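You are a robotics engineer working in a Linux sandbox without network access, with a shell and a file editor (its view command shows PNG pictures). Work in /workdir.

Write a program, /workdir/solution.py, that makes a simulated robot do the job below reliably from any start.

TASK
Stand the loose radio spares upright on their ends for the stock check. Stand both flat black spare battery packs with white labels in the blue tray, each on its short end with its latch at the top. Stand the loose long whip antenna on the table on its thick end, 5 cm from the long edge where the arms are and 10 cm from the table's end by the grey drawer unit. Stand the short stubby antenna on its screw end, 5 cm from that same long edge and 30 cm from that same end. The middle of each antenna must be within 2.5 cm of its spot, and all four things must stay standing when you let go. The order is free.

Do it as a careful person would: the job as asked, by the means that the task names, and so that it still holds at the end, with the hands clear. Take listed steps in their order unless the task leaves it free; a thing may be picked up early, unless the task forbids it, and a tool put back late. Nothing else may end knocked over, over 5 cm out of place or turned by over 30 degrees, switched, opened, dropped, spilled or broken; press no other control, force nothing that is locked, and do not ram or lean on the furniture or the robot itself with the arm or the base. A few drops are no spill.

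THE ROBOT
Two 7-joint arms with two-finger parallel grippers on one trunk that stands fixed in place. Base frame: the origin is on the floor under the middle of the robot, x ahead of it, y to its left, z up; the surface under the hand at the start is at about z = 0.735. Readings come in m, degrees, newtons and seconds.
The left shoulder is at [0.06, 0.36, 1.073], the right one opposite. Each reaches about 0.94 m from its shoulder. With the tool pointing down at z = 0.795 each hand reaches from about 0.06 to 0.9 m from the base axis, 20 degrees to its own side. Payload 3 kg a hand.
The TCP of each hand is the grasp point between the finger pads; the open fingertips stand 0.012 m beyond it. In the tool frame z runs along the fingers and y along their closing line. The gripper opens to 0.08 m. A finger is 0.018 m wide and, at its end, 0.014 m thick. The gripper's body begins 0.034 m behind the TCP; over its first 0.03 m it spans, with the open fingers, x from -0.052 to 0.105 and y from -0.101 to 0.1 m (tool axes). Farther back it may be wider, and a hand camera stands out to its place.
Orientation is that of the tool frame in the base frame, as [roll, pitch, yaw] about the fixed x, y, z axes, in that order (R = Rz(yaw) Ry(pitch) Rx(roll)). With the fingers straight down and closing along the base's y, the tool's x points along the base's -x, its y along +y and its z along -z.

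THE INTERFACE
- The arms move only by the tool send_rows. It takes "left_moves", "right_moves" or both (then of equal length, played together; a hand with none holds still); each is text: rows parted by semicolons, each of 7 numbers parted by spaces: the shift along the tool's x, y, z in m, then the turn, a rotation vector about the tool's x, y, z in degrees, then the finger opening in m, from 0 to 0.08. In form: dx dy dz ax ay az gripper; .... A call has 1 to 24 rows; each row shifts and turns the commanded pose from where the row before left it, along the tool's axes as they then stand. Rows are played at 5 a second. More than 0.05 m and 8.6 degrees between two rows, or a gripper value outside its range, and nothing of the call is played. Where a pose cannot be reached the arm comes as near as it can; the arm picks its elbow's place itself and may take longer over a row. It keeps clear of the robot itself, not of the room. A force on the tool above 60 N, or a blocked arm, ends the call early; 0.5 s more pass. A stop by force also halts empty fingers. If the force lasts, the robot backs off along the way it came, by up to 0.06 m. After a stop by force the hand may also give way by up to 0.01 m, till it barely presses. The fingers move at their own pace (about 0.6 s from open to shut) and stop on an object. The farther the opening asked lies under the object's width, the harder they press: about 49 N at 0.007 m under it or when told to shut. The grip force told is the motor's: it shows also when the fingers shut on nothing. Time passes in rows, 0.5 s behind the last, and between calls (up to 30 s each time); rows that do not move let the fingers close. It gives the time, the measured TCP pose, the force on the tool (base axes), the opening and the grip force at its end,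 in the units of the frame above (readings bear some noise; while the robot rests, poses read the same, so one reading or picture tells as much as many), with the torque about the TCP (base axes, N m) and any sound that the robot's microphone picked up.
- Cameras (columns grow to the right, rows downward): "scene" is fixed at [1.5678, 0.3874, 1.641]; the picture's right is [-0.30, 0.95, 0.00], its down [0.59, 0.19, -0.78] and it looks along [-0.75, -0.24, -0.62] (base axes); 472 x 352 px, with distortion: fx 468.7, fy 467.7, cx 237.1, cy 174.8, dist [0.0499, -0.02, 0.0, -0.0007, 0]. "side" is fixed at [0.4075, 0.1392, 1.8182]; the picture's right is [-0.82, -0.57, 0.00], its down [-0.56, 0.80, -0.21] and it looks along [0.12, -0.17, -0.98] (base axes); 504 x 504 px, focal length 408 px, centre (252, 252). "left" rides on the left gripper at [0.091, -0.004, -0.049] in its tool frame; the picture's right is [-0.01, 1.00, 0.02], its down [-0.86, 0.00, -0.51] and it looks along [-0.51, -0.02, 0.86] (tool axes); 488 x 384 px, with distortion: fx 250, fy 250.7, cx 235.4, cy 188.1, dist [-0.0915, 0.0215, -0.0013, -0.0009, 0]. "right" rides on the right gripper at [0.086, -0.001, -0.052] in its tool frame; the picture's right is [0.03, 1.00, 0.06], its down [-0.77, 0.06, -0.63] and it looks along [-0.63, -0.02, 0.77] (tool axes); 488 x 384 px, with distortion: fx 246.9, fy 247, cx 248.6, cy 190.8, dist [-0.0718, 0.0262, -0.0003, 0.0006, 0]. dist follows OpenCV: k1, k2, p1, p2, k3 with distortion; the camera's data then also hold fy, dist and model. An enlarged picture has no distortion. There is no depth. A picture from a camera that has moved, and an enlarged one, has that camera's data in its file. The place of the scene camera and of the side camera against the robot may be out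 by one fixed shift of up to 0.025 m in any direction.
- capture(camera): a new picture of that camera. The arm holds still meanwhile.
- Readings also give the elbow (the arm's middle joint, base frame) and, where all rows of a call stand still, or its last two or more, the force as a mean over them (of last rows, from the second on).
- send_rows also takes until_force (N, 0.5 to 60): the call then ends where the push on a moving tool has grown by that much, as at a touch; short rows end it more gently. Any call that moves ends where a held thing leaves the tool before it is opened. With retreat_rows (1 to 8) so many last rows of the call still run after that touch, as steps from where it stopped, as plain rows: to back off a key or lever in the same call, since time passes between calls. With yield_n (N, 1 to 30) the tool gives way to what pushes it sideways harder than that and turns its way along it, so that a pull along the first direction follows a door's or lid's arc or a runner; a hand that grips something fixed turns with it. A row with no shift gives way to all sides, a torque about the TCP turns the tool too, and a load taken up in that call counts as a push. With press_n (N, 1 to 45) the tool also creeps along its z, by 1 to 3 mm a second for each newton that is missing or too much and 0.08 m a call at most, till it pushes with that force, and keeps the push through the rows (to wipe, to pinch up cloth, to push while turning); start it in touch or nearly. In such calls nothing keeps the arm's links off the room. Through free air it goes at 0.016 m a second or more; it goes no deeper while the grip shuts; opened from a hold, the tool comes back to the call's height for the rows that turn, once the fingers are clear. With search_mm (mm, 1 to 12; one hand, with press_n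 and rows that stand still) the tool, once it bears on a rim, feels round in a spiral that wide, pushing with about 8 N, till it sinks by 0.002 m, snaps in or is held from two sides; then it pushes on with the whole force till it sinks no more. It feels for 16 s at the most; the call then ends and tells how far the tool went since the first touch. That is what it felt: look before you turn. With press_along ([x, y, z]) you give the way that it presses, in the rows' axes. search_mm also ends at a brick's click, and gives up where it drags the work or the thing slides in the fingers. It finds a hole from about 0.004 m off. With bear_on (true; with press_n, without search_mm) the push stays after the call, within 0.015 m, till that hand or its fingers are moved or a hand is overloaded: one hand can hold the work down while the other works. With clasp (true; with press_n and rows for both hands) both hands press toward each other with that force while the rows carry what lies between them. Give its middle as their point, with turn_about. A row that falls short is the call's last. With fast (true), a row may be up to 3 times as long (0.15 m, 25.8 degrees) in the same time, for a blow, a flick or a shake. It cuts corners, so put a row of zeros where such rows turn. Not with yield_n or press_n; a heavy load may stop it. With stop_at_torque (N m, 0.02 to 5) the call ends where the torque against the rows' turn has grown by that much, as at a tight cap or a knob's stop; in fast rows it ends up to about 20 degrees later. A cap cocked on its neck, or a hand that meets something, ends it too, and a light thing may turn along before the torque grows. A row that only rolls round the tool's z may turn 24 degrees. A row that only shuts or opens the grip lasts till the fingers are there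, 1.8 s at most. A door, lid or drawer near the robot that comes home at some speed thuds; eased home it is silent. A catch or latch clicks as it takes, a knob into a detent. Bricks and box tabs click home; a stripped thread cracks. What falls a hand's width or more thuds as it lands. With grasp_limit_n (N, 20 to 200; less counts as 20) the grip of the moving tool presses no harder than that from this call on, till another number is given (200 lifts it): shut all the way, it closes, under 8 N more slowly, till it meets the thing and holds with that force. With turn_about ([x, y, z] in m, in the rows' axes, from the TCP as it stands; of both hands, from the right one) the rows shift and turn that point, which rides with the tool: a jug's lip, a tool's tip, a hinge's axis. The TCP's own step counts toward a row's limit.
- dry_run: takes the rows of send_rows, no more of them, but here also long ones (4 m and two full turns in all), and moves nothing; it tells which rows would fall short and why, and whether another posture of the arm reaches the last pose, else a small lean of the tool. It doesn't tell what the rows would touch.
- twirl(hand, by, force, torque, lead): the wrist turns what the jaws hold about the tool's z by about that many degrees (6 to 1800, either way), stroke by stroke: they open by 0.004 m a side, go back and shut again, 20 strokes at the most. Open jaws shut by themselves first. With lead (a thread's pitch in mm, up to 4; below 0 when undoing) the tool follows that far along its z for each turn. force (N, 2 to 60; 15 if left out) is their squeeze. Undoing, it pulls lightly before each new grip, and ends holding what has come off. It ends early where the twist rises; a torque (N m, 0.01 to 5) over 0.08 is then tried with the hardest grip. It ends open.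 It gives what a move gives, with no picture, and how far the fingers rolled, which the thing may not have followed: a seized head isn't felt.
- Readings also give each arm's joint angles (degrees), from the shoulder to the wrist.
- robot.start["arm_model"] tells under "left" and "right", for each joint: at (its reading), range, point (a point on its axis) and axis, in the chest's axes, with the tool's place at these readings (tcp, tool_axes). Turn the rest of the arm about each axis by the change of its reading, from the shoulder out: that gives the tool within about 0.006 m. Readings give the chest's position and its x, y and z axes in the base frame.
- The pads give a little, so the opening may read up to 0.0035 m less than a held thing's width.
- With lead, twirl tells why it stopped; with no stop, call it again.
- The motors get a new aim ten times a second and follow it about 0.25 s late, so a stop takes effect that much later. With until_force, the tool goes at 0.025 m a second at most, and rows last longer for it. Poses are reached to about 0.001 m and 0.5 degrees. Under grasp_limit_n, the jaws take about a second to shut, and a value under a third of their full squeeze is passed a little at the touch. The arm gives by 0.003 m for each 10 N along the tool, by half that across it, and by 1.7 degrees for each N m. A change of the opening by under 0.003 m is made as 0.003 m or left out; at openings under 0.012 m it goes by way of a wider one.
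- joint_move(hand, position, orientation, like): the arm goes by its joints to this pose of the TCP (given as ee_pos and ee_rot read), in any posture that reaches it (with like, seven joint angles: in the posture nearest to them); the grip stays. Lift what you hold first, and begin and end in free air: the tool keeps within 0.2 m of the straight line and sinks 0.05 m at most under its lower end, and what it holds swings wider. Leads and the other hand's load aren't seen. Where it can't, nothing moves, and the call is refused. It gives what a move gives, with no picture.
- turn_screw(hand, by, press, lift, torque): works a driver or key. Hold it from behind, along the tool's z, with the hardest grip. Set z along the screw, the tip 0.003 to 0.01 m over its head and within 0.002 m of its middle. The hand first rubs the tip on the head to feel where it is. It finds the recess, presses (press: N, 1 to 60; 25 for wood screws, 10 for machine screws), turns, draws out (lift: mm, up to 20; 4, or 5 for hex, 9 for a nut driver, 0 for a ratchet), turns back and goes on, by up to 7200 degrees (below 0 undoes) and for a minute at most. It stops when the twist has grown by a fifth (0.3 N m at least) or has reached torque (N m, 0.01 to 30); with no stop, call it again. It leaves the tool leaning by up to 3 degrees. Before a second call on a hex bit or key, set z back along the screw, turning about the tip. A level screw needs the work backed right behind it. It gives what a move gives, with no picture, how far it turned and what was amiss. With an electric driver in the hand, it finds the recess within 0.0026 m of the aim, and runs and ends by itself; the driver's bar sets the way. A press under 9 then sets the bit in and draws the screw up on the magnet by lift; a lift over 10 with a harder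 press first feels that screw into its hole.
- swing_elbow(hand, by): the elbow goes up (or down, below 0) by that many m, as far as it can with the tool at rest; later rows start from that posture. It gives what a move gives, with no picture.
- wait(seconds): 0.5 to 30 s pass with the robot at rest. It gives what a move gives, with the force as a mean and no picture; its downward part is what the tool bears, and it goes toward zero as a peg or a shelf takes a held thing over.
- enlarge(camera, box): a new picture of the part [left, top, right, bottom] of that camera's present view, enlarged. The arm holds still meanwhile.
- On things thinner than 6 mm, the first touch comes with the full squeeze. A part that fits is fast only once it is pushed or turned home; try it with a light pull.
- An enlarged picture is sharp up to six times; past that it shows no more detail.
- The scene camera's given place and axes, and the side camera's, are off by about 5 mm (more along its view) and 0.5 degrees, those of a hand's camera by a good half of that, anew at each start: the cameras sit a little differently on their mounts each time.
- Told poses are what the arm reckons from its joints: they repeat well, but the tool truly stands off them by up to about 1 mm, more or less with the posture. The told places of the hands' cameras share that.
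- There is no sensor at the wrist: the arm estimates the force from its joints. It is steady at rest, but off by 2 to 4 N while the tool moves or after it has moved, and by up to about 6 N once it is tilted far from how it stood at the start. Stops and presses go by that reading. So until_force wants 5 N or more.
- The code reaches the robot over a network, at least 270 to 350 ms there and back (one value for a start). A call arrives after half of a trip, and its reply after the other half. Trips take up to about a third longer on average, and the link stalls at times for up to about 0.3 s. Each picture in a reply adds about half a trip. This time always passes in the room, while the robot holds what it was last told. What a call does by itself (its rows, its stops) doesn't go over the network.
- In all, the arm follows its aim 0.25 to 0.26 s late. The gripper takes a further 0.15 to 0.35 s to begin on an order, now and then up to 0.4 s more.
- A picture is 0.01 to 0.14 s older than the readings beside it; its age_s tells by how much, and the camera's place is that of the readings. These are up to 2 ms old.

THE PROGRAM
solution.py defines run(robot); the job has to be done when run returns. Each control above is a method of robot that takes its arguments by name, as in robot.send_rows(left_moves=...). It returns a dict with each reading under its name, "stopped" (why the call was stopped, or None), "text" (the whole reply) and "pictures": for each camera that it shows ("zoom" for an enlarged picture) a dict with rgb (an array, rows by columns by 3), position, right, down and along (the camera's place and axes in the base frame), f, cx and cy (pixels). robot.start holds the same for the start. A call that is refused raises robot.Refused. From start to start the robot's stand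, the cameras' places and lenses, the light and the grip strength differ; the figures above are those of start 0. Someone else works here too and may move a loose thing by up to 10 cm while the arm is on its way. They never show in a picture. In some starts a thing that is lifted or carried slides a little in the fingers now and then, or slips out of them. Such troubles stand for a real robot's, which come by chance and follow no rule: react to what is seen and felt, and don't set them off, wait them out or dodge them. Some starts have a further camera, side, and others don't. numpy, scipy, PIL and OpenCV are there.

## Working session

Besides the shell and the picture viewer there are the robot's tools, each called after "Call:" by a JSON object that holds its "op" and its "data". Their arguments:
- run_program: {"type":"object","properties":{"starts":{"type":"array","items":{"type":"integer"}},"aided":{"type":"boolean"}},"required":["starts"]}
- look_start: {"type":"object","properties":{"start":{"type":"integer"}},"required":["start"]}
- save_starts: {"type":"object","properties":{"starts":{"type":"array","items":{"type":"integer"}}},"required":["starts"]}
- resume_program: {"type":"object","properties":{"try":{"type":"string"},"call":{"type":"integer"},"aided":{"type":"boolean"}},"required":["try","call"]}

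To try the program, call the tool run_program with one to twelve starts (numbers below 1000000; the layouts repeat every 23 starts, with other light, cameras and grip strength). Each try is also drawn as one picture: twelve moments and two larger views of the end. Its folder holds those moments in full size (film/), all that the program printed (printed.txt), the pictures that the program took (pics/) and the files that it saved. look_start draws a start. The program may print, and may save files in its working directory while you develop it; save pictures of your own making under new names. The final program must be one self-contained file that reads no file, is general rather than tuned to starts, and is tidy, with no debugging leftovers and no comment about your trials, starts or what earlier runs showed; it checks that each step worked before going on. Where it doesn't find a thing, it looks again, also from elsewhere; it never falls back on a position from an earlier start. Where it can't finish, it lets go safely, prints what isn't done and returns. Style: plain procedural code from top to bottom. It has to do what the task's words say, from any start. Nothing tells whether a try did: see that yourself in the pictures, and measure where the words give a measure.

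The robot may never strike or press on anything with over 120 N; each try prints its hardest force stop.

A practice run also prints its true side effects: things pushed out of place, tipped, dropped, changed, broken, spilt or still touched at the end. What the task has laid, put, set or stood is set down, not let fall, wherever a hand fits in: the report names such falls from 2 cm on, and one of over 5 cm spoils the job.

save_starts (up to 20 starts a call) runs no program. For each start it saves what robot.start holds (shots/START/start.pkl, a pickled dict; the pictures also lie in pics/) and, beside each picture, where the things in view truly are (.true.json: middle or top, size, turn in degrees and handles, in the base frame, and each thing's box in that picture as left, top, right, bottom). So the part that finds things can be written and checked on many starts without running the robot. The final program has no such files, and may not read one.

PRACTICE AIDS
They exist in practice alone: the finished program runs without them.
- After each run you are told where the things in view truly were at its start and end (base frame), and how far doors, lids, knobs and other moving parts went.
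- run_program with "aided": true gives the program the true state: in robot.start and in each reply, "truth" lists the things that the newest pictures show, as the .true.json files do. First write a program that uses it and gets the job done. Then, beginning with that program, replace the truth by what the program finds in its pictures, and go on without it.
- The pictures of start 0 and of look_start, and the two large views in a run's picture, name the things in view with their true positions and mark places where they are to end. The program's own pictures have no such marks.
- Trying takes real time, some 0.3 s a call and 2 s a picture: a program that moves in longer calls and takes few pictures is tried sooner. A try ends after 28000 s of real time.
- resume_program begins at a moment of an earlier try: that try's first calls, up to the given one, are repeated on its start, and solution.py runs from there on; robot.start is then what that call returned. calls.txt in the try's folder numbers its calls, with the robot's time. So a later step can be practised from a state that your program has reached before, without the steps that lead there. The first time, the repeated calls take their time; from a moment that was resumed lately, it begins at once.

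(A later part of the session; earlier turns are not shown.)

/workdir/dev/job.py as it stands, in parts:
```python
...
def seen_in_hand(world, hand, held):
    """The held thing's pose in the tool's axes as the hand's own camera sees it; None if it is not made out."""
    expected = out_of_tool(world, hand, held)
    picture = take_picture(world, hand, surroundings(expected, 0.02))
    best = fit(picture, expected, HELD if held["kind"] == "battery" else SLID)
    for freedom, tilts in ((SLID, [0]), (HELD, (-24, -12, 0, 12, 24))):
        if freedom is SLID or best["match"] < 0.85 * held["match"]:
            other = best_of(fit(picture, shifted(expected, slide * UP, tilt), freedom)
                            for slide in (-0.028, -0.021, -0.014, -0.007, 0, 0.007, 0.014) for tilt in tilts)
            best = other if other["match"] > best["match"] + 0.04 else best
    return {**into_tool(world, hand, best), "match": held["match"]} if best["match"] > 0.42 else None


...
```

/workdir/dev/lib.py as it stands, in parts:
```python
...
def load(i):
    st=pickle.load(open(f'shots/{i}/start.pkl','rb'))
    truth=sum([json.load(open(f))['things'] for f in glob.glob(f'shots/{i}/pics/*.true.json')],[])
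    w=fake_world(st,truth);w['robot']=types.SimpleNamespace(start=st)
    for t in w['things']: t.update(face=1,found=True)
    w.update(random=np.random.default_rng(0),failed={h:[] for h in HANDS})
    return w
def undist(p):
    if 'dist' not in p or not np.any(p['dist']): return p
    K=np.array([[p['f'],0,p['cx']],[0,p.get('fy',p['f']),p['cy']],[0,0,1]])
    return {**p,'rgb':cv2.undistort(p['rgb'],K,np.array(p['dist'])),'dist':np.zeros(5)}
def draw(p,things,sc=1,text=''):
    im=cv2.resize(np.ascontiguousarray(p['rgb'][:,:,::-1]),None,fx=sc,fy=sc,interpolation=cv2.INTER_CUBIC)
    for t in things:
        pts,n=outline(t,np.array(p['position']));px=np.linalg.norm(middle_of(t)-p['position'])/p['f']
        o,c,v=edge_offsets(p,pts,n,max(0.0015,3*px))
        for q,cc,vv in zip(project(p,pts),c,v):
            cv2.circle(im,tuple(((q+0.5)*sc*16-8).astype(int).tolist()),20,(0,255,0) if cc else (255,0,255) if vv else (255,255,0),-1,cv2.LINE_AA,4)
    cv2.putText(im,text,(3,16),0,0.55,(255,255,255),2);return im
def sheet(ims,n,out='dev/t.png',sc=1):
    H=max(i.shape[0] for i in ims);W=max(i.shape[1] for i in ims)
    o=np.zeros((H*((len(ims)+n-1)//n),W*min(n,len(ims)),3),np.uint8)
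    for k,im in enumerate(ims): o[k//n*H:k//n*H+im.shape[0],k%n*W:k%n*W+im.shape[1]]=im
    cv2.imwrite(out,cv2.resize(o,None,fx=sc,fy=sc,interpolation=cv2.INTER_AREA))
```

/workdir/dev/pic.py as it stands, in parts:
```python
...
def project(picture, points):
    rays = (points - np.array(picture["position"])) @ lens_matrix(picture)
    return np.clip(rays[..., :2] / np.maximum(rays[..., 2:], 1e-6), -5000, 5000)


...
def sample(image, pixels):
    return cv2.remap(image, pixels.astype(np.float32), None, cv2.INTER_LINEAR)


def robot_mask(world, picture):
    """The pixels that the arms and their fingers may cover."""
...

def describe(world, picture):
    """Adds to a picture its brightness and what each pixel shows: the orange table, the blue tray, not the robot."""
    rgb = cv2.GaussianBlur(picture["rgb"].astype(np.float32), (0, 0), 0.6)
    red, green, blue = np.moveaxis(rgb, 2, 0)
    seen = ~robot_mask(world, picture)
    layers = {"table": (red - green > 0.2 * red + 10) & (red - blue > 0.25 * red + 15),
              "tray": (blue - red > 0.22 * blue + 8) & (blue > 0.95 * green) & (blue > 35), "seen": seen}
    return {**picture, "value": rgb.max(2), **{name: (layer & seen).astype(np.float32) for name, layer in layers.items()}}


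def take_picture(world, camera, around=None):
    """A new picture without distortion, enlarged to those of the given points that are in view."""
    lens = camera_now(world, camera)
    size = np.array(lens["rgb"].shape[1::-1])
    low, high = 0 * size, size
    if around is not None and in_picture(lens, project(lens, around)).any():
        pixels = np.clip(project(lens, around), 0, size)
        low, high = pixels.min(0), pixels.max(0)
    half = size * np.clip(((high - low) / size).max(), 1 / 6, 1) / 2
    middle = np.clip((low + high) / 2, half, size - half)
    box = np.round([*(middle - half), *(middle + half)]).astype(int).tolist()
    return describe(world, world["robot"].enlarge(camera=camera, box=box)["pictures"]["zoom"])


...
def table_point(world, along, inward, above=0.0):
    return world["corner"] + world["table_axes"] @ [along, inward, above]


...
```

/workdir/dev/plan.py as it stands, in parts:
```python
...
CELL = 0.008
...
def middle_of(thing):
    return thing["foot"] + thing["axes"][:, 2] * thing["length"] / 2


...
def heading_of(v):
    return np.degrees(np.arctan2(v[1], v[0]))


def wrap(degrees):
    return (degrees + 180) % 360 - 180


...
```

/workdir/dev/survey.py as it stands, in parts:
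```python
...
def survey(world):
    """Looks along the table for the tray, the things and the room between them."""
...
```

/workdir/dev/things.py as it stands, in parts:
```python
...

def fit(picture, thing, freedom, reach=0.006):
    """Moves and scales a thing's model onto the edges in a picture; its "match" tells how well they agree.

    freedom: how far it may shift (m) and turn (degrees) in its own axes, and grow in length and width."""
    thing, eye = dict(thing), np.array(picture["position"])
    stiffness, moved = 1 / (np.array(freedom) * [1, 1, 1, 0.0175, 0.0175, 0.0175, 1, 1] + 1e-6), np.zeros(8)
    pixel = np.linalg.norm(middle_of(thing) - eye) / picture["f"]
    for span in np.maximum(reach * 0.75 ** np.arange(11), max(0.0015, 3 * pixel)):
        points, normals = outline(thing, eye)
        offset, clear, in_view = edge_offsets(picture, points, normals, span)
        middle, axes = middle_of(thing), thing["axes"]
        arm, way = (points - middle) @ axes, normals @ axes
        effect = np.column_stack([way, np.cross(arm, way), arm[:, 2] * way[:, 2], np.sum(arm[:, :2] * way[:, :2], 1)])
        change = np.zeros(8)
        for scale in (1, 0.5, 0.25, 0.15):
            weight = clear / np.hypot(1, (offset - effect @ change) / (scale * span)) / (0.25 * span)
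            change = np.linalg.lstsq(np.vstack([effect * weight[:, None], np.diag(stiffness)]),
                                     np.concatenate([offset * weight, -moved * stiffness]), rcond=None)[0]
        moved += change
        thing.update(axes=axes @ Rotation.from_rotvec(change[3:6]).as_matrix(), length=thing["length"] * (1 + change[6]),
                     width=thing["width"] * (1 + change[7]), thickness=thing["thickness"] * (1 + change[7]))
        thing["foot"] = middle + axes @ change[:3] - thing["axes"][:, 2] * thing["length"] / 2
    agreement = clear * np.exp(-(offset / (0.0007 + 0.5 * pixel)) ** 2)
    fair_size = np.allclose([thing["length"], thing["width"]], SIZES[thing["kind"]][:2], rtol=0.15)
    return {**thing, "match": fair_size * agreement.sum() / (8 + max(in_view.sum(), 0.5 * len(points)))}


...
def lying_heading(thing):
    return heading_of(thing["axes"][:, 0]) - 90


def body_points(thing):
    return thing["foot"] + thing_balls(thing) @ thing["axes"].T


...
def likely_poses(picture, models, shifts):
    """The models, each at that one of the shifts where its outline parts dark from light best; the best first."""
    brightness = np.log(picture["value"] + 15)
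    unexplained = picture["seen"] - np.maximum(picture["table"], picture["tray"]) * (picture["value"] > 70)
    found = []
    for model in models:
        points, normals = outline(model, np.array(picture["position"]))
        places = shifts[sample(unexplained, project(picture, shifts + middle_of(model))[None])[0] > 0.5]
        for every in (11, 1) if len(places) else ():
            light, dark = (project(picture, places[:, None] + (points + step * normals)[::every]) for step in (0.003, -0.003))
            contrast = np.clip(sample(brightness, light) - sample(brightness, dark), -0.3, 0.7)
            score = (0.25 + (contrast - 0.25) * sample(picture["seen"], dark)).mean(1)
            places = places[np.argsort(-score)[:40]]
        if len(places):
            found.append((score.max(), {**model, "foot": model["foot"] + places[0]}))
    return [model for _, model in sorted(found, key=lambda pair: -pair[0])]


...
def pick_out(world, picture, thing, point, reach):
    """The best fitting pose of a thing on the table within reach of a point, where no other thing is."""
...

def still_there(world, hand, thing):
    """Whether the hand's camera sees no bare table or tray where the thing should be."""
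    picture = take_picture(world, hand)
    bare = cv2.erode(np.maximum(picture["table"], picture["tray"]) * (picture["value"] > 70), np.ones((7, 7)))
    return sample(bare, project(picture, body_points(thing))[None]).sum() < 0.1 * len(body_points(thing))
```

View /workdir/dev/t.png

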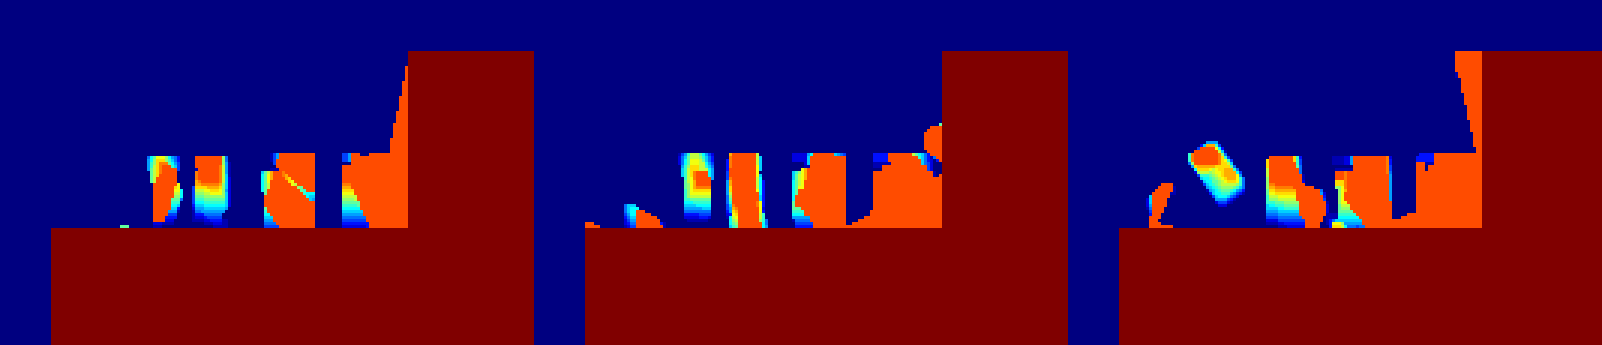

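```bash
cd /workdir && cat > dev/t_false.py <<'E'
exec(open('dev/lib.py').read())
ims=[]
for s in (0,1,22):
    w=load(s)
    tag,cam,p,now=pickle.load(open(f'runs/009_start{s}/col.pkl','rb'))[2];w['now']=now;p=describe(w,undist(p))
    F=[pick_out(w,p,dict(t),table_point(w,0.72,0.14),0.24) for t in w['things'][2:]]
    for f in F:
        px=np.round(project(p,body_points(f))).astype(int).clip(0,[487,383]);print(s,f['kind'],round(f['match'],2),np.median(p['rgb'][px[:,1],px[:,0]],0))
    ims.append(draw(p,F))
sheet(ims,3)
E
python3 dev/t_false.py
```

```text
0 stubby 0.63 [12. 30. 56.]
0 whip 0.49 [15.  38.  66.5]
1 stubby 0.37 [13. 29. 74.]
1 whip 0.49 [19.5 33.5 18.5]
22 stubby 0.68 [10. 28. 51.]
22 whip 0.49 [36.  40.  32.5]
```

View /workdir/dev/t.png

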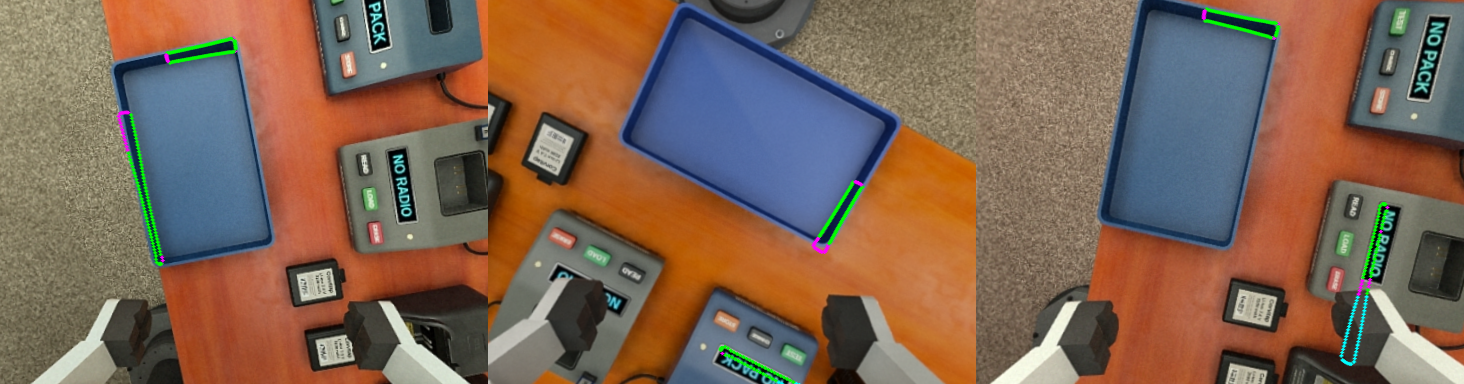

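```bash
cd /workdir && python3 - <<'E'
s=open('dev/pic.py').read()
a=s.index('def describe');b=s.index('def take_picture')
s=s[:a]+'''def describe(world, picture):
    """Adds to a picture its brightness and where it shows the orange table, the blue tray, either, and not the robot."""
    rgb = cv2.GaussianBlur(picture["rgb"].astype(np.float32), (0, 0), 0.6)
    red, green, blue = np.moveaxis(rgb, 2, 0)
    patches = ndimage.label((red - green > 0.2 * red + 10) & (red - blue > 0.25 * red + 15) & (red > 60))[0]
    table = (patches > 0) & (np.bincount(patches.ravel())[patches] > 800)
    tray = (blue - red > 0.22 * blue + 12) & (blue > 0.95 * green) & (blue > 35)
    layers = {"table": table, "tray": tray, "bare": table | tray, "seen": ~robot_mask(world, picture)}
    return {**picture, "value": rgb.max(2), **{name: (layer & layers["seen"]).astype(np.float32) for name, layer in layers.items()}}


'''+s[b:]
open('dev/pic.py','w').write(s)
s=open('dev/things.py').read()
s=s.replace('''picture["seen"] - np.maximum(picture["table"], picture["tray"]) * (picture["value"] > 70)''','''picture["seen"] - picture["bare"]''')
s=s.replace('''    return {**thing, "match": fair_size * agreement.sum() / (8 + max(in_view.sum(), 0.5 * len(points)))}''','''    match = agreement.sum() / (8 + max(in_view.sum(), 0.5 * len(points)))
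    return {**thing, "match": fair_size * match * (1 - bare_share(picture, thing))}''')
s=s.replace('''def fit(picture''','''def bare_share(picture, thing):
    """The share of a thing's body in whose place a picture shows the bare table or tray."""
    return sample(cv2.erode(picture["bare"], np.ones((5, 5))), project(picture, body_points(thing))[None]).mean()


def fit(picture''')
a=s.index('def still_there')
s=s[:a]+'''def still_there(world, hand, thing):
    return bare_share(take_picture(world, hand), thing) < 0.1
'''
open('dev/things.py','w').write(s)
E
cat > dev/log.py <<'E'


import pickle, time, traceback
np.set_printoptions(suppress=True, precision=3, linewidth=200)
DEPTH = [0]
W = [None]
def note(*a):
    open('log.txt', 'a').write(f"{W[0]['now']['t'] if W[0] else 0:6.1f} " + '  ' * DEPTH[0] + ' '.join(map(str, a)) + '\n')
def uvz(p): return ((np.array(p) - W[0]['corner']) @ W[0]['table_axes']).round(3)
def show(x):
    if isinstance(x, dict) and 'style' in x:
        return f"<{x.get('hand')} {x['style']} sw{x['swing']:.0f} up{int(x['upright'])} c{x['cost']:.1f} to{uvz(x['target'])}>"
    if isinstance(x, dict) and 'kind' in x:
        if 'foot' not in x: return x['kind']
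        if np.linalg.norm(x['foot']) < 0.3:
            return f"(held grip{(-x['foot'] @ x['axes']).round(4)} lean{np.degrees(np.arctan2(-x['axes'][2, 2], -x['axes'][2, 1])):.1f} yaw{np.degrees(x['axes'][1, 2]):.1f})"
        return f"({x['kind']} {uvz(middle_of(x))} h{wrap(heading_of(W[0]['table_axes'][:, 0]) - lying_heading(x)):.0f} t{np.degrees(np.arccos(min(1, x['axes'][2, 2]))):.1f} f{x['face']} m{x.get('match', 0):.2f} {'' if x['found'] else 'LOST'})"
    if isinstance(x, (bool, np.bool_, str, type(None), int, float)): return str(x)[:6]
    return '.'
def traced(name, enter):
    f = globals()[name]
    def g(world, *a, **k):
        W[0] = world
        if enter: note(name, *map(show, a))
        DEPTH[0] += enter
        r = f(world, *a, **k)
        DEPTH[0] -= enter
        note('=' + name, *([] if enter else map(show, a)), '->', show(r))
        return r
    globals()[name] = g
for n in ('make', 'find', 'survey', 'stand_plumb', 'lay_back', 'measure_table', 'grasp', 'let_go', 'nudge'):
    if n in globals(): traced(n, 1)
for n in ('look_for', 'plan_move', 'approach', 'still_there', 'seen_in_hand', 'seen_from_side', 'touch_down', 'look_at', 'give_up'): traced(n, 0)
_command, _take, _go, _run, _map = command, take_picture, go_to_posture, run, map_clutter
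def command(world, control, **a):
    r = _command(world, control, **a)
    h = a.get('hand') or ('left' if 'left_moves' in a else 'right')
    if r['stopped'] or np.linalg.norm(r[h + '_force']) > 9:
        note('.stop', h, uvz(r[h + '_ee_pos']) if 'corner' in world else '', r[h + '_force'], 'w', r[h + '_width'], a.get('until_force'), str(r['stopped']).replace('the force on the tool changed by as much as was asked', 'touch')[10:130])
    return r
def go_to_posture(world, hand, goal):
    r = _go(world, hand, goal)
    if not r: note('NO ROUTE', hand, world['now'][hand + '_joint angles'], np.degrees(goal).round())
    return r
def state(world): return {k: ({a: b for a, b in v.items() if a not in ('pictures', 'truth')} if k == 'now' else v) for k, v in world.items() if k not in ('robot', 'clutter')}
N = [0]
def take_picture(world, camera, around=None):
    W[0] = world
    p = _take(world, camera, around)
    N[0] += 1
    with open('shots.pkl', 'ab') as f:
        pickle.dump((N[0], camera, {k: v for k, v in p.items() if k in ('position', 'right', 'down', 'along', 'f', 'cx', 'cy')}, state(world)), f)
    note('.pic', N[0], camera, 'x%.1f' % (p['f'] / world['robot'].start['pictures'][camera]['f']))
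    return p
def map_clutter(world, pictures):
    _map(world, pictures)
    np.savez_compressed('clutter.npz', taken=world['clutter'] == 0)
    note('corner', world['corner'].round(4), round(heading_of(world['table_axes'][:, 0]), 1), 'tray', uvz(world['tray']['middle']), world['tray']['half'])
def run(robot):
    try:
        _run(robot)
    except Exception:
        note(traceback.format_exc())
        raise
    note('END', *map(show, W[0]['things']))
E
cat > dev/build.sh <<'E'
cd /workdir
cat dev/kin.py dev/plan.py dev/motion.py dev/pic.py dev/things.py dev/survey.py dev/job.py > solution.py
[ "$1" = final ] || cat dev/log.py >> solution.py
python3 -c "import ast;ast.parse(open('solution.py').read())" && wc -l solution.py
E
sh dev/build.sh; python3 dev/t_survey.py | grep -v plan | grep -E "false|0\.[6-9][0-9] \("; python3 dev/t_corner2.py | grep -c FAIL; df -h /workdir | tail -1
```

```text
1298 solution.py
0 whip 0 0.91 (array([0.151, 0.203, 0.006]), 1, -1) 0.5s
0 stubby 0 0.91 (array([0.321, 0.227, 0.007]), 1, -90) 0.3s
0 battery 1 0.87 (array([0.428, 0.235, 0.007]), 1, -90) 0.7s
0 battery 1 0.88 (array([0.528, 0.226, 0.007]), 1, -90) 0.7s
  false: [[0.38, 0.48, 0.28], [0.45, 0.47, 0.52], [0.46, 0.43, 0.52]]
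1 whip 0 0.91 (array([0.15 , 0.196, 0.006]), 1, -1) 0.5s
1 stubby 0 0.91 (array([0.319, 0.221, 0.007]), 1, -91) 0.3s
1 battery 1 0.86 (array([0.43 , 0.232, 0.007]), 1, -90) 0.7s
1 battery 1 0.86 (array([0.529, 0.223, 0.007]), 1, -90) 0.7s
  false: [[0.38, 0.43, 0.41], [0.46, 0.41, 0.41], [0.46, 0.48, 0.49]]
22 whip 0 0.91 (array([0.152, 0.207, 0.006]), 1, 0) 0.5s
22 stubby 0 0.90 (array([0.327, 0.23 , 0.007]), 1, -90) 0.3s
22 battery 1 0.76 (array([0.441, 0.238, 0.007]), 1, -90) 1.0s
22 battery 1 0.79 (array([0.544, 0.226, 0.007]), 1, -90) 0.8s
  false: [[0.43, 0.48, 0.34], [0.46, 0.45, 0.53], [0.33, 0.33, 0.49]]
0
/dev/vda        252G  1.9G   80G   3% /
```

Call:
{"op": "run_program", "data": {"starts": [1]}}

```text
start 1: the program ran to its end; ended at 457 s after 257 calls; force stops 0; side effects: none; picture: runs/010_start1/film.png
truly, at the start (base frame, m): whip antenna middle [0.647, -0.281, 0.737], turned 6.0 degrees; long table front strip top [0.534, 0.231, 0.731], turned -84.0 degrees; stubby antenna middle [0.655, -0.109, 0.738], turned -84.0 degrees; spare battery middle [0.634, 0.1, 0.738], turned -84.0 degrees; spares tray floor top [0.482, 0.296, 0.734], turned 6.0 degrees; spare battery middle [0.653, 0.001, 0.738], turned -84.0 degrees; load key middle [0.708, 0.218, 0.763], slid to -0.0 (shut 0.0, open 0.002); erase key middle [0.713, 0.172, 0.763], slid to -0.0 (shut 0.0, open 0.002); read key middle [0.704, 0.263, 0.763], slid to -0.0 (shut 0.0, open 0.002); spare battery one latch middle [0.675, 0.104, 0.733], turned to -0.0 degrees (shut 0.0, open 25.0); programming dock middle [0.775, 0.224, 0.754], turned -84.0 degrees; memory stick middle [0.84, 0.289, 0.798], turned -84.0 degrees; storage key middle [0.692, 0.391, 0.763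], slid to -0.0 (shut 0.0, open 0.002); spares tray middle [0.482, 0.296, 0.743], turned 6.0 degrees; spare battery three latch middle [0.695, 0.005, 0.733], turned to -0.0 degrees (shut 0.0, open 25.0); desk charger middle [0.784, 0.024, 0.763], turned -84.0 degrees
truly, at the end (base frame, m): whip antenna middle [0.51, -0.346, 0.841], turned -44.0 degrees; long table front strip top [0.534, 0.231, 0.731], turned -84.0 degrees; stubby antenna middle [0.49, -0.144, 0.779], turned -78.0 degrees; spare battery middle [0.461, 0.217, 0.77], turned -90.0 degrees; spares tray floor top [0.482, 0.296, 0.734], turned 6.0 degrees; spare battery middle [0.45, 0.335, 0.77], turned -59.0 degrees; whip antenna middle [0.669, 0.713, 0.981], turned -84.0 degrees; radio twenty channel knob middle [0.676, 0.583, 0.88], turned to 0.0 degrees (shut 0.0, open 200.0); radio twenty volume knob middle [0.678, 0.557, 0.878], turned to 0.0 degrees (shut 0.0, open 240.0); radio nineteen volume knob middle [0.672, 0.656, 0.878], turned to 0.0 degrees (shut 0.0, open 240.0); radio nineteen channel knob middle [0.667, 0.682, 0.88], turned to 0.0 degrees (shut 0.0, open 200.0); spare battery three latch middle [0.454, 0.338, 0.813], turned to -0.0 degrees (shut 0.0, open 25.0)
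truly, parts that move: load key slides from 0 (shut) to 2 (open) mm: -0 at the start, -0 to -0 on the way, -0 at the end; erase key slides from 0 (shut) to 2 (open) mm: -0 at the start, -0 to -0 on the way, -0 at the end; read key slides from 0 (shut) to 2 (open) mm: -0 at the start, -0 to -0 on the way, -0 at the end; spare battery one latch turns from 0 (shut) to 25 (open) degrees: -0 at the start, -0 to -0 on the way, -0 at the end; storage key slides from 0 (shut) to 2 (open) mm: -0 at the start, -0 to -0 on the way, -0 at the end; spare battery three latch turns from 0 (shut) to 25 (open) degrees: -0 at the start, -0 to -0 on the way, -0 at the end; radio twenty volume knob turns from 0 (shut) to 240 (open) degrees: 0 at the start, 0 to 0 on the way, 0 at the end; radio twenty channel knob turns from 0 (shut) to 200 (open) degrees: 0 at the start, 0 to 0 on the way, 0 at the end
```

View /workdir/runs/010_start1/film.png

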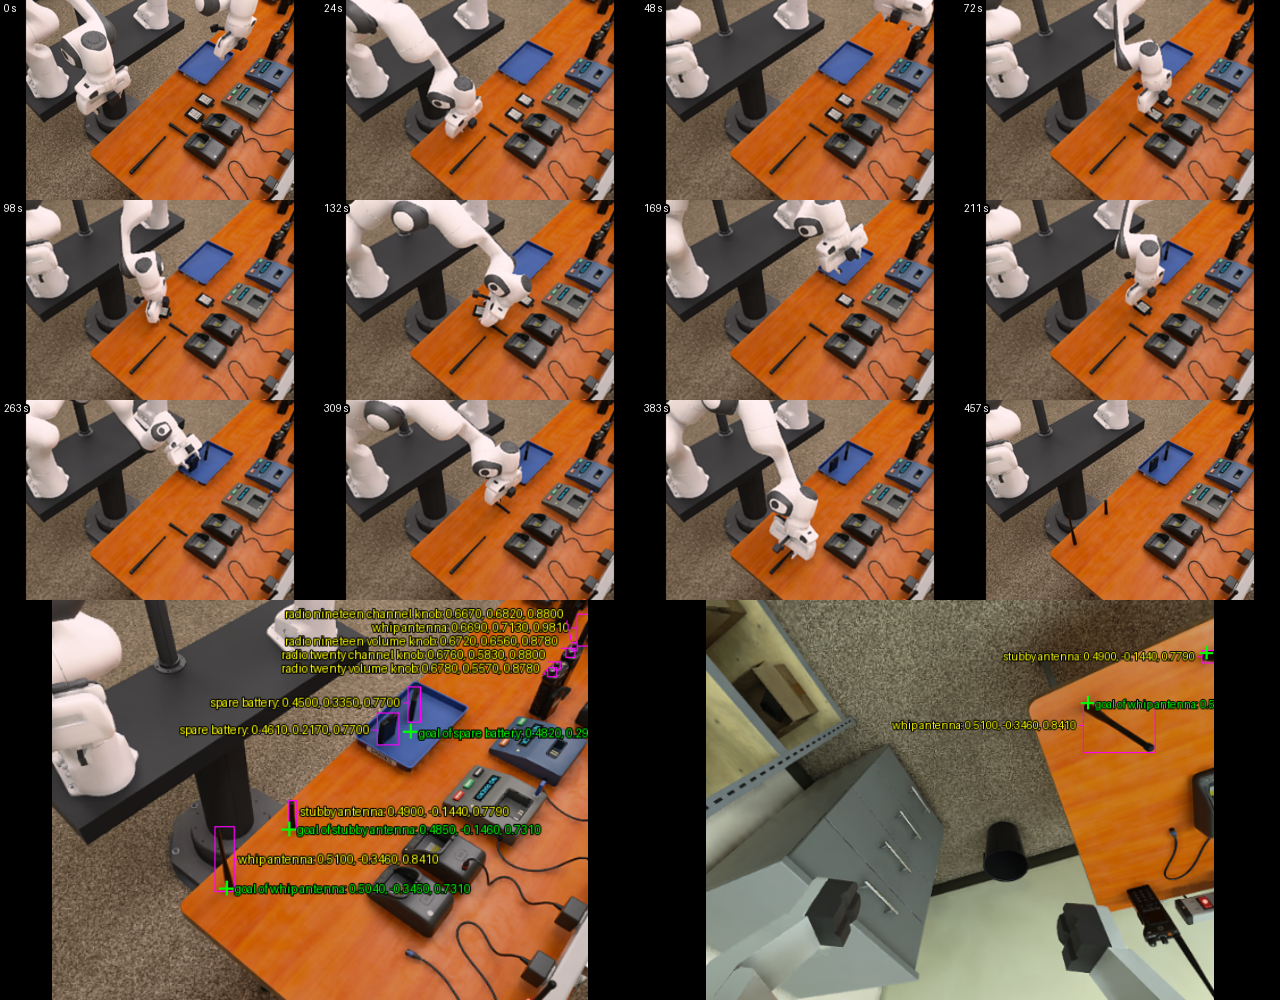

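```bash
cd /workdir && grep -v "\.pic" runs/010_start1/log.txt | grep -v "\.stop.*touch" | cut -c1-170 | sed 's/(\(battery\|stubby\|whip\)[^)]*) <[^>]*>$//' | head -120
```

```text
   0.0 corner [ 0.454 -0.46   0.735] 96.1 tray [0.756 0.089 0.   ] [0.137 0.084]
   0.0 measure_table
   7.9   =look_at . 0.36 0 -> right
   7.9   corner [ 0.454 -0.46   0.735] 96.1 tray [0.756 0.089 0.   ] [0.137 0.084]
  25.9   =touch_down right 0.012 0.03 -> True
  27.6   corner [ 0.452 -0.459  0.731] 96.2 tray [0.758 0.09  0.   ] [0.138 0.084]
  27.6   corner [ 0.469 -0.45   0.731] 95.6 tray [0.752 0.065 0.   ] [0.138 0.084]
  27.6 =measure_table -> True
  27.6 survey
  33.1   =look_at . 0.36 0 -> right
  36.8   =look_at . 0.36 0 -> right
  50.4   =look_at . 0.36 25 . -> left
  55.9   =look_at . 0.4 0 -> left
  55.9   corner [ 0.469 -0.45   0.731] 95.6 tray [0.743 0.079 0.   ] [0.139 0.086]
  55.9 =survey -> None
  55.9 =plan_move (battery [0.432 0.229 0.007] h90 t90.0 f1 m0.85 ) 80 -> <left (0.45, -15, 1) sw25 up0 c0.7 to[0.335 0.067 0.007]>
  55.9 make 
  69.1   =look_for left (battery [0.428 0.225 0.007] h90 t90.0 f1 m0.70 ) -> True
  69.1   =approach (battery [0.428 0.225 0.007] h90 t90.0 f1 m0.70 ) <left (0.45, -15, 1) sw25 up0 c0.7 to[0.335 0.067 0.007]> -> <left (0.45, -15, 1) sw25 up0 c0.0 to[0.
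  69.1   grasp 
  75.8     =still_there left (battery [0.428 0.225 0.007] h90 t90.0 f1 m0.70 ) -> True
  83.3     =still_there left (battery [0.428 0.225 0.007] h90 t90.0 f1 m0.70 ) -> True
  85.9   =grasp -> True
  95.0   let_go left (battery [0.428 0.225 0.007] h90 t90.0 f1 m0.70 ) (held grip[0.    0.007 0.033] lean-14.9 yaw-0.2)
 101.7     =look_for left (battery [0.346 0.101 0.007] h65 t90.0 f1 m0.74 ) -> True
 101.7   =let_go -> None
 101.7 =make -> None
 101.7 =plan_move (battery [0.346 0.101 0.007] h65 t90.0 f1 m0.74 ) 80 -> <right (0.62, 35, 1) sw0 up1 c3.6 to[0.784 0.057 0.003]>
 101.7 make 
 120.3   =look_for right (battery [0.352 0.102 0.007] h65 t90.0 f1 m0.87 ) -> True
 120.3   =approach (battery [0.352 0.102 0.007] h65 t90.0 f1 m0.87 ) <right (0.62, 35, 1) sw0 up1 c3.6 to[0.784 0.057 0.003]> -> <right (0.62, 35, 1) sw-0 up1 c0.0 to[0.7
 120.3   grasp 
 124.8     =still_there right (battery [0.352 0.102 0.007] h65 t90.0 f1 m0.87 ) -> True
 131.9     =still_there right (battery [0.352 0.102 0.007] h65 t90.0 f1 m0.87 ) -> True
 134.7   =grasp -> True
 143.0   stand_plumb (battery [0.353 0.101 0.007] h65 t90.0 f1 m0.80 ) <right (0.62, 35, 1) sw-0 up1 c0.0 to[0.784 0.057 0.003]> (held grip[-0.001  0.009  0.043] lean34.7
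 143.0     =seen_in_hand right (held grip[-0.001  0.009  0.043] lean34.7 yaw0.1) -> (held grip[-0.001  0.009  0.044] lean35.2 yaw0.3)
 152.8     =touch_down right 0.0183 0 -> True
 152.8     =seen_in_hand right (held grip[-0.001  0.009  0.044] lean35.2 yaw0.3) -> None
 152.8   =stand_plumb -> (held grip[-0.001  0.009  0.044] lean35.2 yaw0.3)
 152.8   let_go right (battery [0.353 0.101 0.007] h65 t90.0 f1 m0.80 ) (held grip[-0.001  0.009  0.044] lean35.2 yaw0.3)
 161.0     =look_for right (battery [0.787 0.062 0.04 ] h65 t0.0 f1 m0.87 ) -> True
 161.0   =let_go -> None
 161.0 =make -> None
 161.0 =plan_move (battery [0.531 0.22  0.007] h90 t90.0 f1 m0.87 ) 80 -> <left (0.45, 0, 1) sw-6 up0 c0.2 to[0.434 0.124 0.007]>
 161.0 make 
 182.1   =look_for left (battery [0.528 0.216 0.007] h90 t90.0 f1 m0.77 ) -> True
 182.1   =approach (battery [0.528 0.216 0.007] h90 t90.0 f1 m0.77 ) <left (0.45, 0, 1) sw-6 up0 c0.2 to[0.434 0.124 0.007]> -> <left (0.45, 0, 1) sw-6 up0 c0.0 to[0.434 
 182.1   grasp 
 186.7     =still_there left (battery [0.528 0.216 0.007] h90 t90.0 f1 m0.77 ) -> True
 193.5     =still_there left (battery [0.528 0.216 0.007] h90 t90.0 f1 m0.77 ) -> True
 196.1   =grasp -> True
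 205.6   let_go left (battery [0.528 0.216 0.007] h90 t90.0 f1 m0.77 ) (held grip[0.    0.005 0.031] lean-0.1 yaw-0.1)
 212.6     =look_for left (battery [0.427 0.161 0.007] h95 t90.0 f1 m0.76 ) -> True
 212.6   =let_go -> None
 212.6 =make -> None
 212.6 =plan_move (battery [0.427 0.161 0.007] h95 t90.0 f1 m0.76 ) 80 -> <right (0.62, 35, 1) sw0 up1 c1.6 to[0.666 0.058 0.003]>
 212.6 make 
 228.3   =look_for right (battery [0.431 0.164 0.007] h95 t90.0 f1 m0.89 ) -> True
 228.3   =approach (battery [0.431 0.164 0.007] h95 t90.0 f1 m0.89 ) <right (0.62, 35, 1) sw0 up1 c1.6 to[0.666 0.058 0.003]> -> <right (0.62, 35, 1) sw-0 up1 c0.0 to[0.6
 228.3   grasp 
 232.8     =still_there right (battery [0.431 0.164 0.007] h95 t90.0 f1 m0.89 ) -> True
 239.8     =still_there right (battery [0.431 0.164 0.007] h95 t90.0 f1 m0.89 ) -> True
 242.4   =grasp -> True
 249.9   stand_plumb (battery [0.432 0.164 0.007] h95 t90.0 f1 m0.81 ) <right (0.62, 35, 1) sw-0 up1 c0.0 to[0.666 0.058 0.003]> (held grip[-0.001  0.009  0.043] lean35.2
 249.9     =seen_in_hand right (held grip[-0.001  0.009  0.043] lean35.2 yaw0.1) -> (held grip[-0.001  0.009  0.043] lean35.2 yaw-0.0)
 259.5     =touch_down right 0.0180 0 -> True
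 259.5     =seen_in_hand right (held grip[-0.001  0.009  0.043] lean35.2 yaw-0.0) -> None
 259.5   =stand_plumb -> (held grip[-0.001  0.009  0.043] lean35.2 yaw-0.0)
 259.5   let_go right (battery [0.432 0.164 0.007] h95 t90.0 f1 m0.81 ) (held grip[-0.001  0.009  0.043] lean35.2 yaw-0.0)
 267.9     =look_for right (battery [0.666 0.063 0.04 ] h95 t0.0 f1 m0.85 ) -> True
 267.9   =let_go -> None
 267.9 =make -> None
 267.9 =plan_move (stubby [0.321 0.219 0.007] h90 t91.0 f1 m0.91 ) 80 -> <right (0.45, 0, 1) sw-5 up0 c0.4 to[0.435 0.113 0.008]>
 267.9 make 
 280.2   =look_for right (stubby [0.322 0.22  0.007] h90 t91.0 f1 m0.87 ) -> True
 280.2   =approach (stubby [0.322 0.22  0.007] h90 t91.0 f1 m0.87 ) <right (0.45, 0, 1) sw-5 up0 c0.4 to[0.435 0.113 0.008]> -> <right (0.45, 0, 1) sw-6 up0 c0.0 to[0.435
 280.2   grasp 
 285.2     =still_there right (stubby [0.322 0.22  0.007] h90 t91.0 f1 m0.87 ) -> True
 291.6     =still_there right (stubby [0.322 0.22  0.007] h90 t91.0 f1 m0.87 ) -> True
 294.4   =grasp -> True
 303.2   let_go right (stubby [0.322 0.22  0.007] h90 t91.0 f1 m0.87 ) (held grip[-0.     0.006  0.041] lean0.3 yaw-0.1)
 310.7     =look_for right (stubby [0.431 0.16  0.007] h95 t91.0 f1 m0.87 ) -> True
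 310.7   =let_go -> None
 310.7 =make -> None
 310.7 =plan_move (stubby [0.431 0.16  0.007] h95 t91.0 f1 m0.87 ) 80 -> <left (0.55, 30, 1) sw0 up1 c0.9 to[0.3  0.05 0.  ]>
 310.7 make 
 323.2   =look_for left (stubby [0.427 0.156 0.007] h95 t91.0 f1 m0.92 ) -> True
 323.2   =approach (stubby [0.427 0.156 0.007] h95 t91.0 f1 m0.92 ) <left (0.55, 30, 1) sw0 up1 c0.9 to[0.3  0.05 0.  ]> -> <left (0.55, 30, 1) sw0 up1 c0.0 to[0.3  0.05 
 323.2   grasp 
 328.2     =still_there left (stubby [0.427 0.156 0.007] h95 t91.0 f1 m0.92 ) -> True
 335.3     =still_there left (stubby [0.427 0.156 0.007] h95 t91.0 f1 m0.92 ) -> True
 337.4   =grasp -> True
 344.7   stand_plumb (stubby [0.423 0.156 0.007] h96 t91.0 f1 m0.85 ) <left (0.55, 30, 1) sw0 up1 c0.0 to[0.3  0.05 0.  ]> (held grip[0.003 0.008 0.051] lean30.2 yaw-0.7)
 344.7     =seen_in_hand left (held grip[0.003 0.008 0.051] lean30.2 yaw-0.7) -> (held grip[0.004 0.008 0.043] lean30.2 yaw-0.4)
 351.3     =touch_down left 0.0186 0 -> True
 351.3     =seen_in_hand left (held grip[0.004 0.008 0.043] lean30.2 yaw-0.4) -> (held grip[0.004 0.008 0.042] lean30.2 yaw-0.4)
 351.3     =seen_from_side left (held grip[0.004 0.008 0.042] lean30.2 yaw-0.4) -> (held grip[0.004 0.008 0.042] lean30.4 yaw-0.4)
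 351.3   =stand_plumb -> (held grip[0.004 0.008 0.042] lean30.4 yaw-0.4)
 351.3   let_go left (stubby [0.299 0.05  0.054] h95 t0.1 f1 m0.85 ) (held grip[0.004 0.008 0.042] lean30.4 yaw-0.4)
 360.1     =look_for left (stubby [0.299 0.048 0.045] h95 t0.0 f1 m0.88 ) -> True
 360.1   =let_go -> None
 360.1 =make -> None
 360.1 =plan_move (whip [0.153 0.196 0.006] h0 t91.0 f1 m0.91 ) 80 -> <right (0.45, 24, 1) sw-30 up1 c2.2 to[0.1  0.05 0.  ]>
 360.1 make 
 377.8   =look_for right (whip [0.154 0.193 0.006] h0 t91.0 f1 m0.89 ) -> True
 377.8   =approach (whip [0.154 0.193 0.006] h0 t91.0 f1 m0.89 ) <right (0.45, 24, 1) sw-30 up1 c2.2 to[0.1  0.05 0.  ]> -> <right (0.45, 24, 1) sw-30 up1 c0.0 to[0.1  0.
 377.8   grasp 
 382.8     =still_there right (whip [0.154 0.193 0.006] h0 t91.0 f1 m0.89 ) -> True
 389.4     =still_there right (whip [0.154 0.193 0.006] h0 t91.0 f1 m0.89 ) -> True
 391.5   =grasp -> True
 398.6   stand_plumb (whip [0.155 0.192 0.006] h0 t91.0 f1 m0.80 ) <right (0.45, 24, 1) sw-30 up1 c0.0 to[0.1  0.05 0.  ]> (held grip[-0.001  0.009  0.098] lean23.6 yaw0.
 398.6     =seen_in_hand right (held grip[-0.001  0.009  0.098] lean23.6 yaw0.3) -> (held grip[-0.001  0.009  0.097] lean23.6 yaw0.2)
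 406.7     =touch_down right 0.0187 0 -> True
 406.7     =seen_in_hand right (held grip[-0.001  0.009  0.097] lean23.6 yaw0.2) -> (held grip[-0.001  0.009  0.097] lean23.6 yaw0.0)
 406.7     =seen_from_side right (held grip[-0.001  0.009  0.097] lean23.6 yaw0.0) -> (held grip[-0.001  0.009  0.098] lean23.9 yaw0.0)
 406.7   =stand_plumb -> (held grip[-0.001  0.009  0.098] lean23.9 yaw0.0)
 406.7   let_go right (whip [0.1   0.05  0.113] h31 t0.2 f1 m0.80 ) (held grip[-0.001  0.009  0.098] lean23.9 yaw0.0)
 415.5     =look_for right (whip [0.099 0.05  0.109] h31 t0.0 f1 m0.85 ) -> True
 415.5   =let_go -> None
```

```bash
cd /workdir && ls runs/010_start1 && cat runs/010_start1/printed.txt && cat >> dev/lib.py <<'E'
def shots(run):
    d=glob.glob(f'runs/{run}')[0];out={};f=open(d+'/shots.pkl','rb');files=sorted(glob.glob(d+'/pics/*_zoom.png'),key=lambda s:int(os.path.basename(s).split('_')[0]))
    while True:
        try: n,cam,p,w=pickle.load(f)
        except EOFError: break
        out[n]=(cam,p,w,files[n-1] if n<=len(files) else None,d)
    return out
def shot(S,n,clutter=False):
    cam,p,w,f,d=S[n]
    if clutter: w['clutter']=ndimage.distance_transform_edt(~np.load(d+'/clutter.npz')['taken'])*CELL
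    return w,describe(w,{**p,'rgb':cv2.imread(f)[:,:,::-1]})
E
cat > dev/brief.py <<'E'
import sys,re,glob
for pat in sys.argv[1:]:
  for d in sorted(glob.glob('runs/'+pat)):
    out=[];pic=0
    for l in open(d+'/log.txt'):
        t,s=l[:6].strip(),l[6:].strip()
        if s.startswith('.pic'): pic=s.split()[1];cam=s.split()[2]
        elif s.startswith('make'):
            m=re.search(r'\((\w)\w+ \[\s*(\S+)\s+(\S+).*?h(\S+) t(\d+)\S* f(\S+).*<(\w)\w+ \((.*?)\) sw(\S+) up(\d) c(\S+)',s)
            out.append(f"\n  #{pic} {m[1]}{'' if m[6]=='1' else '-'}@{float(m[2]):.2f},{float(m[3]):.2f},{m[4]}{'' if m[5] in('90','91') else ' t'+m[5]} {m[7].upper()}{m[8].replace(', ','/')} {'UP' if m[10]=='1' else 'lay'} c{m[11]}")
        elif s.startswith('=plan_move') and s.endswith('None'): out.append('NOPLAN')
        elif s.startswith('=approach') and s.endswith('None'): out.append('replan')
        elif s.startswith('=give_up'): out.append('GIVEUP')
        elif s.startswith('=still_there') and s.endswith('False'): out.append(f'moved#{pic}')
        elif s.startswith('=grasp -> False'): out.append('nograsp')
        elif s.startswith('=look_for') and s.endswith('False'): out.append(f'unseen#{pic}')
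        elif s.startswith('=seen_in_hand') and s.endswith('None'): out.append(f'blind#{pic}')
        elif s.startswith('=seen_from_side') and s.endswith('None'): out.append(f'NOSIDE#{pic}')
        elif s.startswith('=seen_'):
            a,b=[[float(x) for x in re.findall(r'-?\d+\.\d*',h)] for h in s.split('->')]
            if 'side' in s and cam!='scene': out.append('obs')
            if abs(a[2]-b[2])>0.004 or abs(a[3]-b[3])>1.2 or abs(a[4]-b[4])>1.2: out.append(f"{'side' if 'side' in s else 'own'}({1000*(b[2]-a[2]):.0f},{b[3]-a[3]:.1f},{b[4]-a[4]:.1f})")
        elif s.startswith('=touch_down') and s.endswith('False'): out.append('NOTOUCH')
        elif s.startswith('lay_back'): out.append('LAYBACK')
        elif s.startswith('nudge'): out.append('NUDGE')
        elif s.startswith('NO ROUTE'): out.append('NOROUTE')
        elif s.startswith('=look_at') and s.endswith('None'): out.append('NOVIEW')
        elif s.startswith('=find') and s.endswith('False'): out.append('NOTFOUND')
        elif s.startswith('survey'): out.append('survey')
        elif s.startswith('=measure_table -> F'): out.append('NOTABLE')
        elif s.startswith('.stop'):
            f=[float(x) for x in re.findall(r'\[(-?[\d.]+), (-?[\d.]+), (-?[\d.]+)\]',s)[0]];F=sum(x*x for x in f)**.5
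            if 'left the tool' in s: out.append('SLIP')
            elif 'touch' not in s and 'row' in s or 'block' in s: out.append(f'STOP[{t} {s[-60:]}]')
            elif re.search(r' (8|10|15) +\S* ?row',s): out.append(f'bump@{t}')
            if F>12: out.append(f'F{F:.0f}@{t}')
        elif s.startswith('END'): out.append(f'\n  END t{t} '+' '.join(f'{m[0]}({float(m[1]):.3f},{float(m[2]):.3f},t{m[3]}{m[4]})' for m in re.findall(r'\((\w)\w+ \[\s*(\S+)\s+(\S+).*? t(\d+).*? m\S+ (\w*)\)',s)))
        elif 'Error' in s: out.append(l.strip())
    print(d[5:],' '.join(out))
E
python3 dev/brief.py '010*'; cat > dev/pics.py <<'E'
exec(open('dev/lib.py').read())
ims=[]
for a in sys.argv[1:]:
    if not a.isdigit(): S=shots(a);continue
    w,p=shot(S,int(a));im=draw(p,[t for t in w['things'] if t['found'] and os.environ.get('D')],1,a)
    if os.environ.get('B'): im[p['bare']>0.5]=(0,255,0)
    ims.append(im)
sheet(ims,int(os.environ.get('N',4)),sc=float(os.environ.get('SC',0.7)))
E
python3 dev/pics.py '010*' $(python3 dev/brief.py '010*' | grep -o 'blind#[0-9]*' | cut -d# -f2)
```

```text
calls.txt
clutter.npz
film
film.png
log.txt
pics
printed.txt
shots.pkl
solution.py
010_start1 survey 
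  #7 b@0.43,0.23,90 L0.45/-15/1 lay c0.7 
  #13 b@0.35,0.10,65 R0.62/35/1 UP c3.6 blind#19 
  #20 b@0.53,0.22,90 L0.45/0/1 lay c0.2 
  #24 b@0.43,0.16,95 R0.62/35/1 UP c1.6 blind#30 
  #31 s@0.32,0.22,90 R0.45/0/1 lay c0.4 
  #35 s@0.43,0.16,95 L0.55/30/1 UP c0.9 own(-8,0.0,0.3) 
  #43 w@0.15,0.20,0 R0.45/24/1 UP c2.2 
  END t457.1 b(0.787,0.058,t0) b(0.668,0.059,t0) s(0.303,0.053,t0) w(0.098,0.053,t0)
```

View /workdir/dev/t.png

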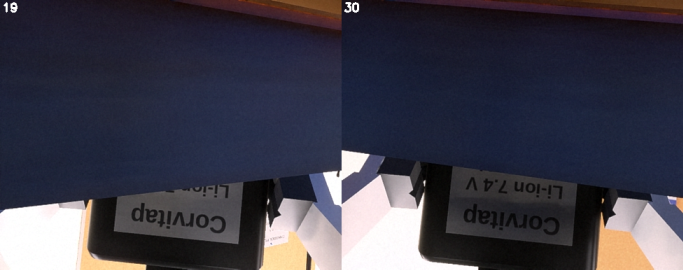

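```bash
cd /workdir && python3 - <<'E'
s=open('dev/job.py').read()
s=s.replace('''    best = fit(picture, expected, HELD if held["kind"] == "battery" else SLID)
''','''    picture.update(seen=picture["seen"] - cv2.erode(picture["tray"], np.ones((17, 17))), bare=picture["table"])
    best = fit(picture, expected, HELD if held["kind"] == "battery" else SLID)
''').replace('''if best["match"] > 0.42 else None''','''if best["match"] > 0.38 else None''')
open('dev/job.py','w').write(s)
E
sh dev/build.sh
```

```text
1299 solution.py
```

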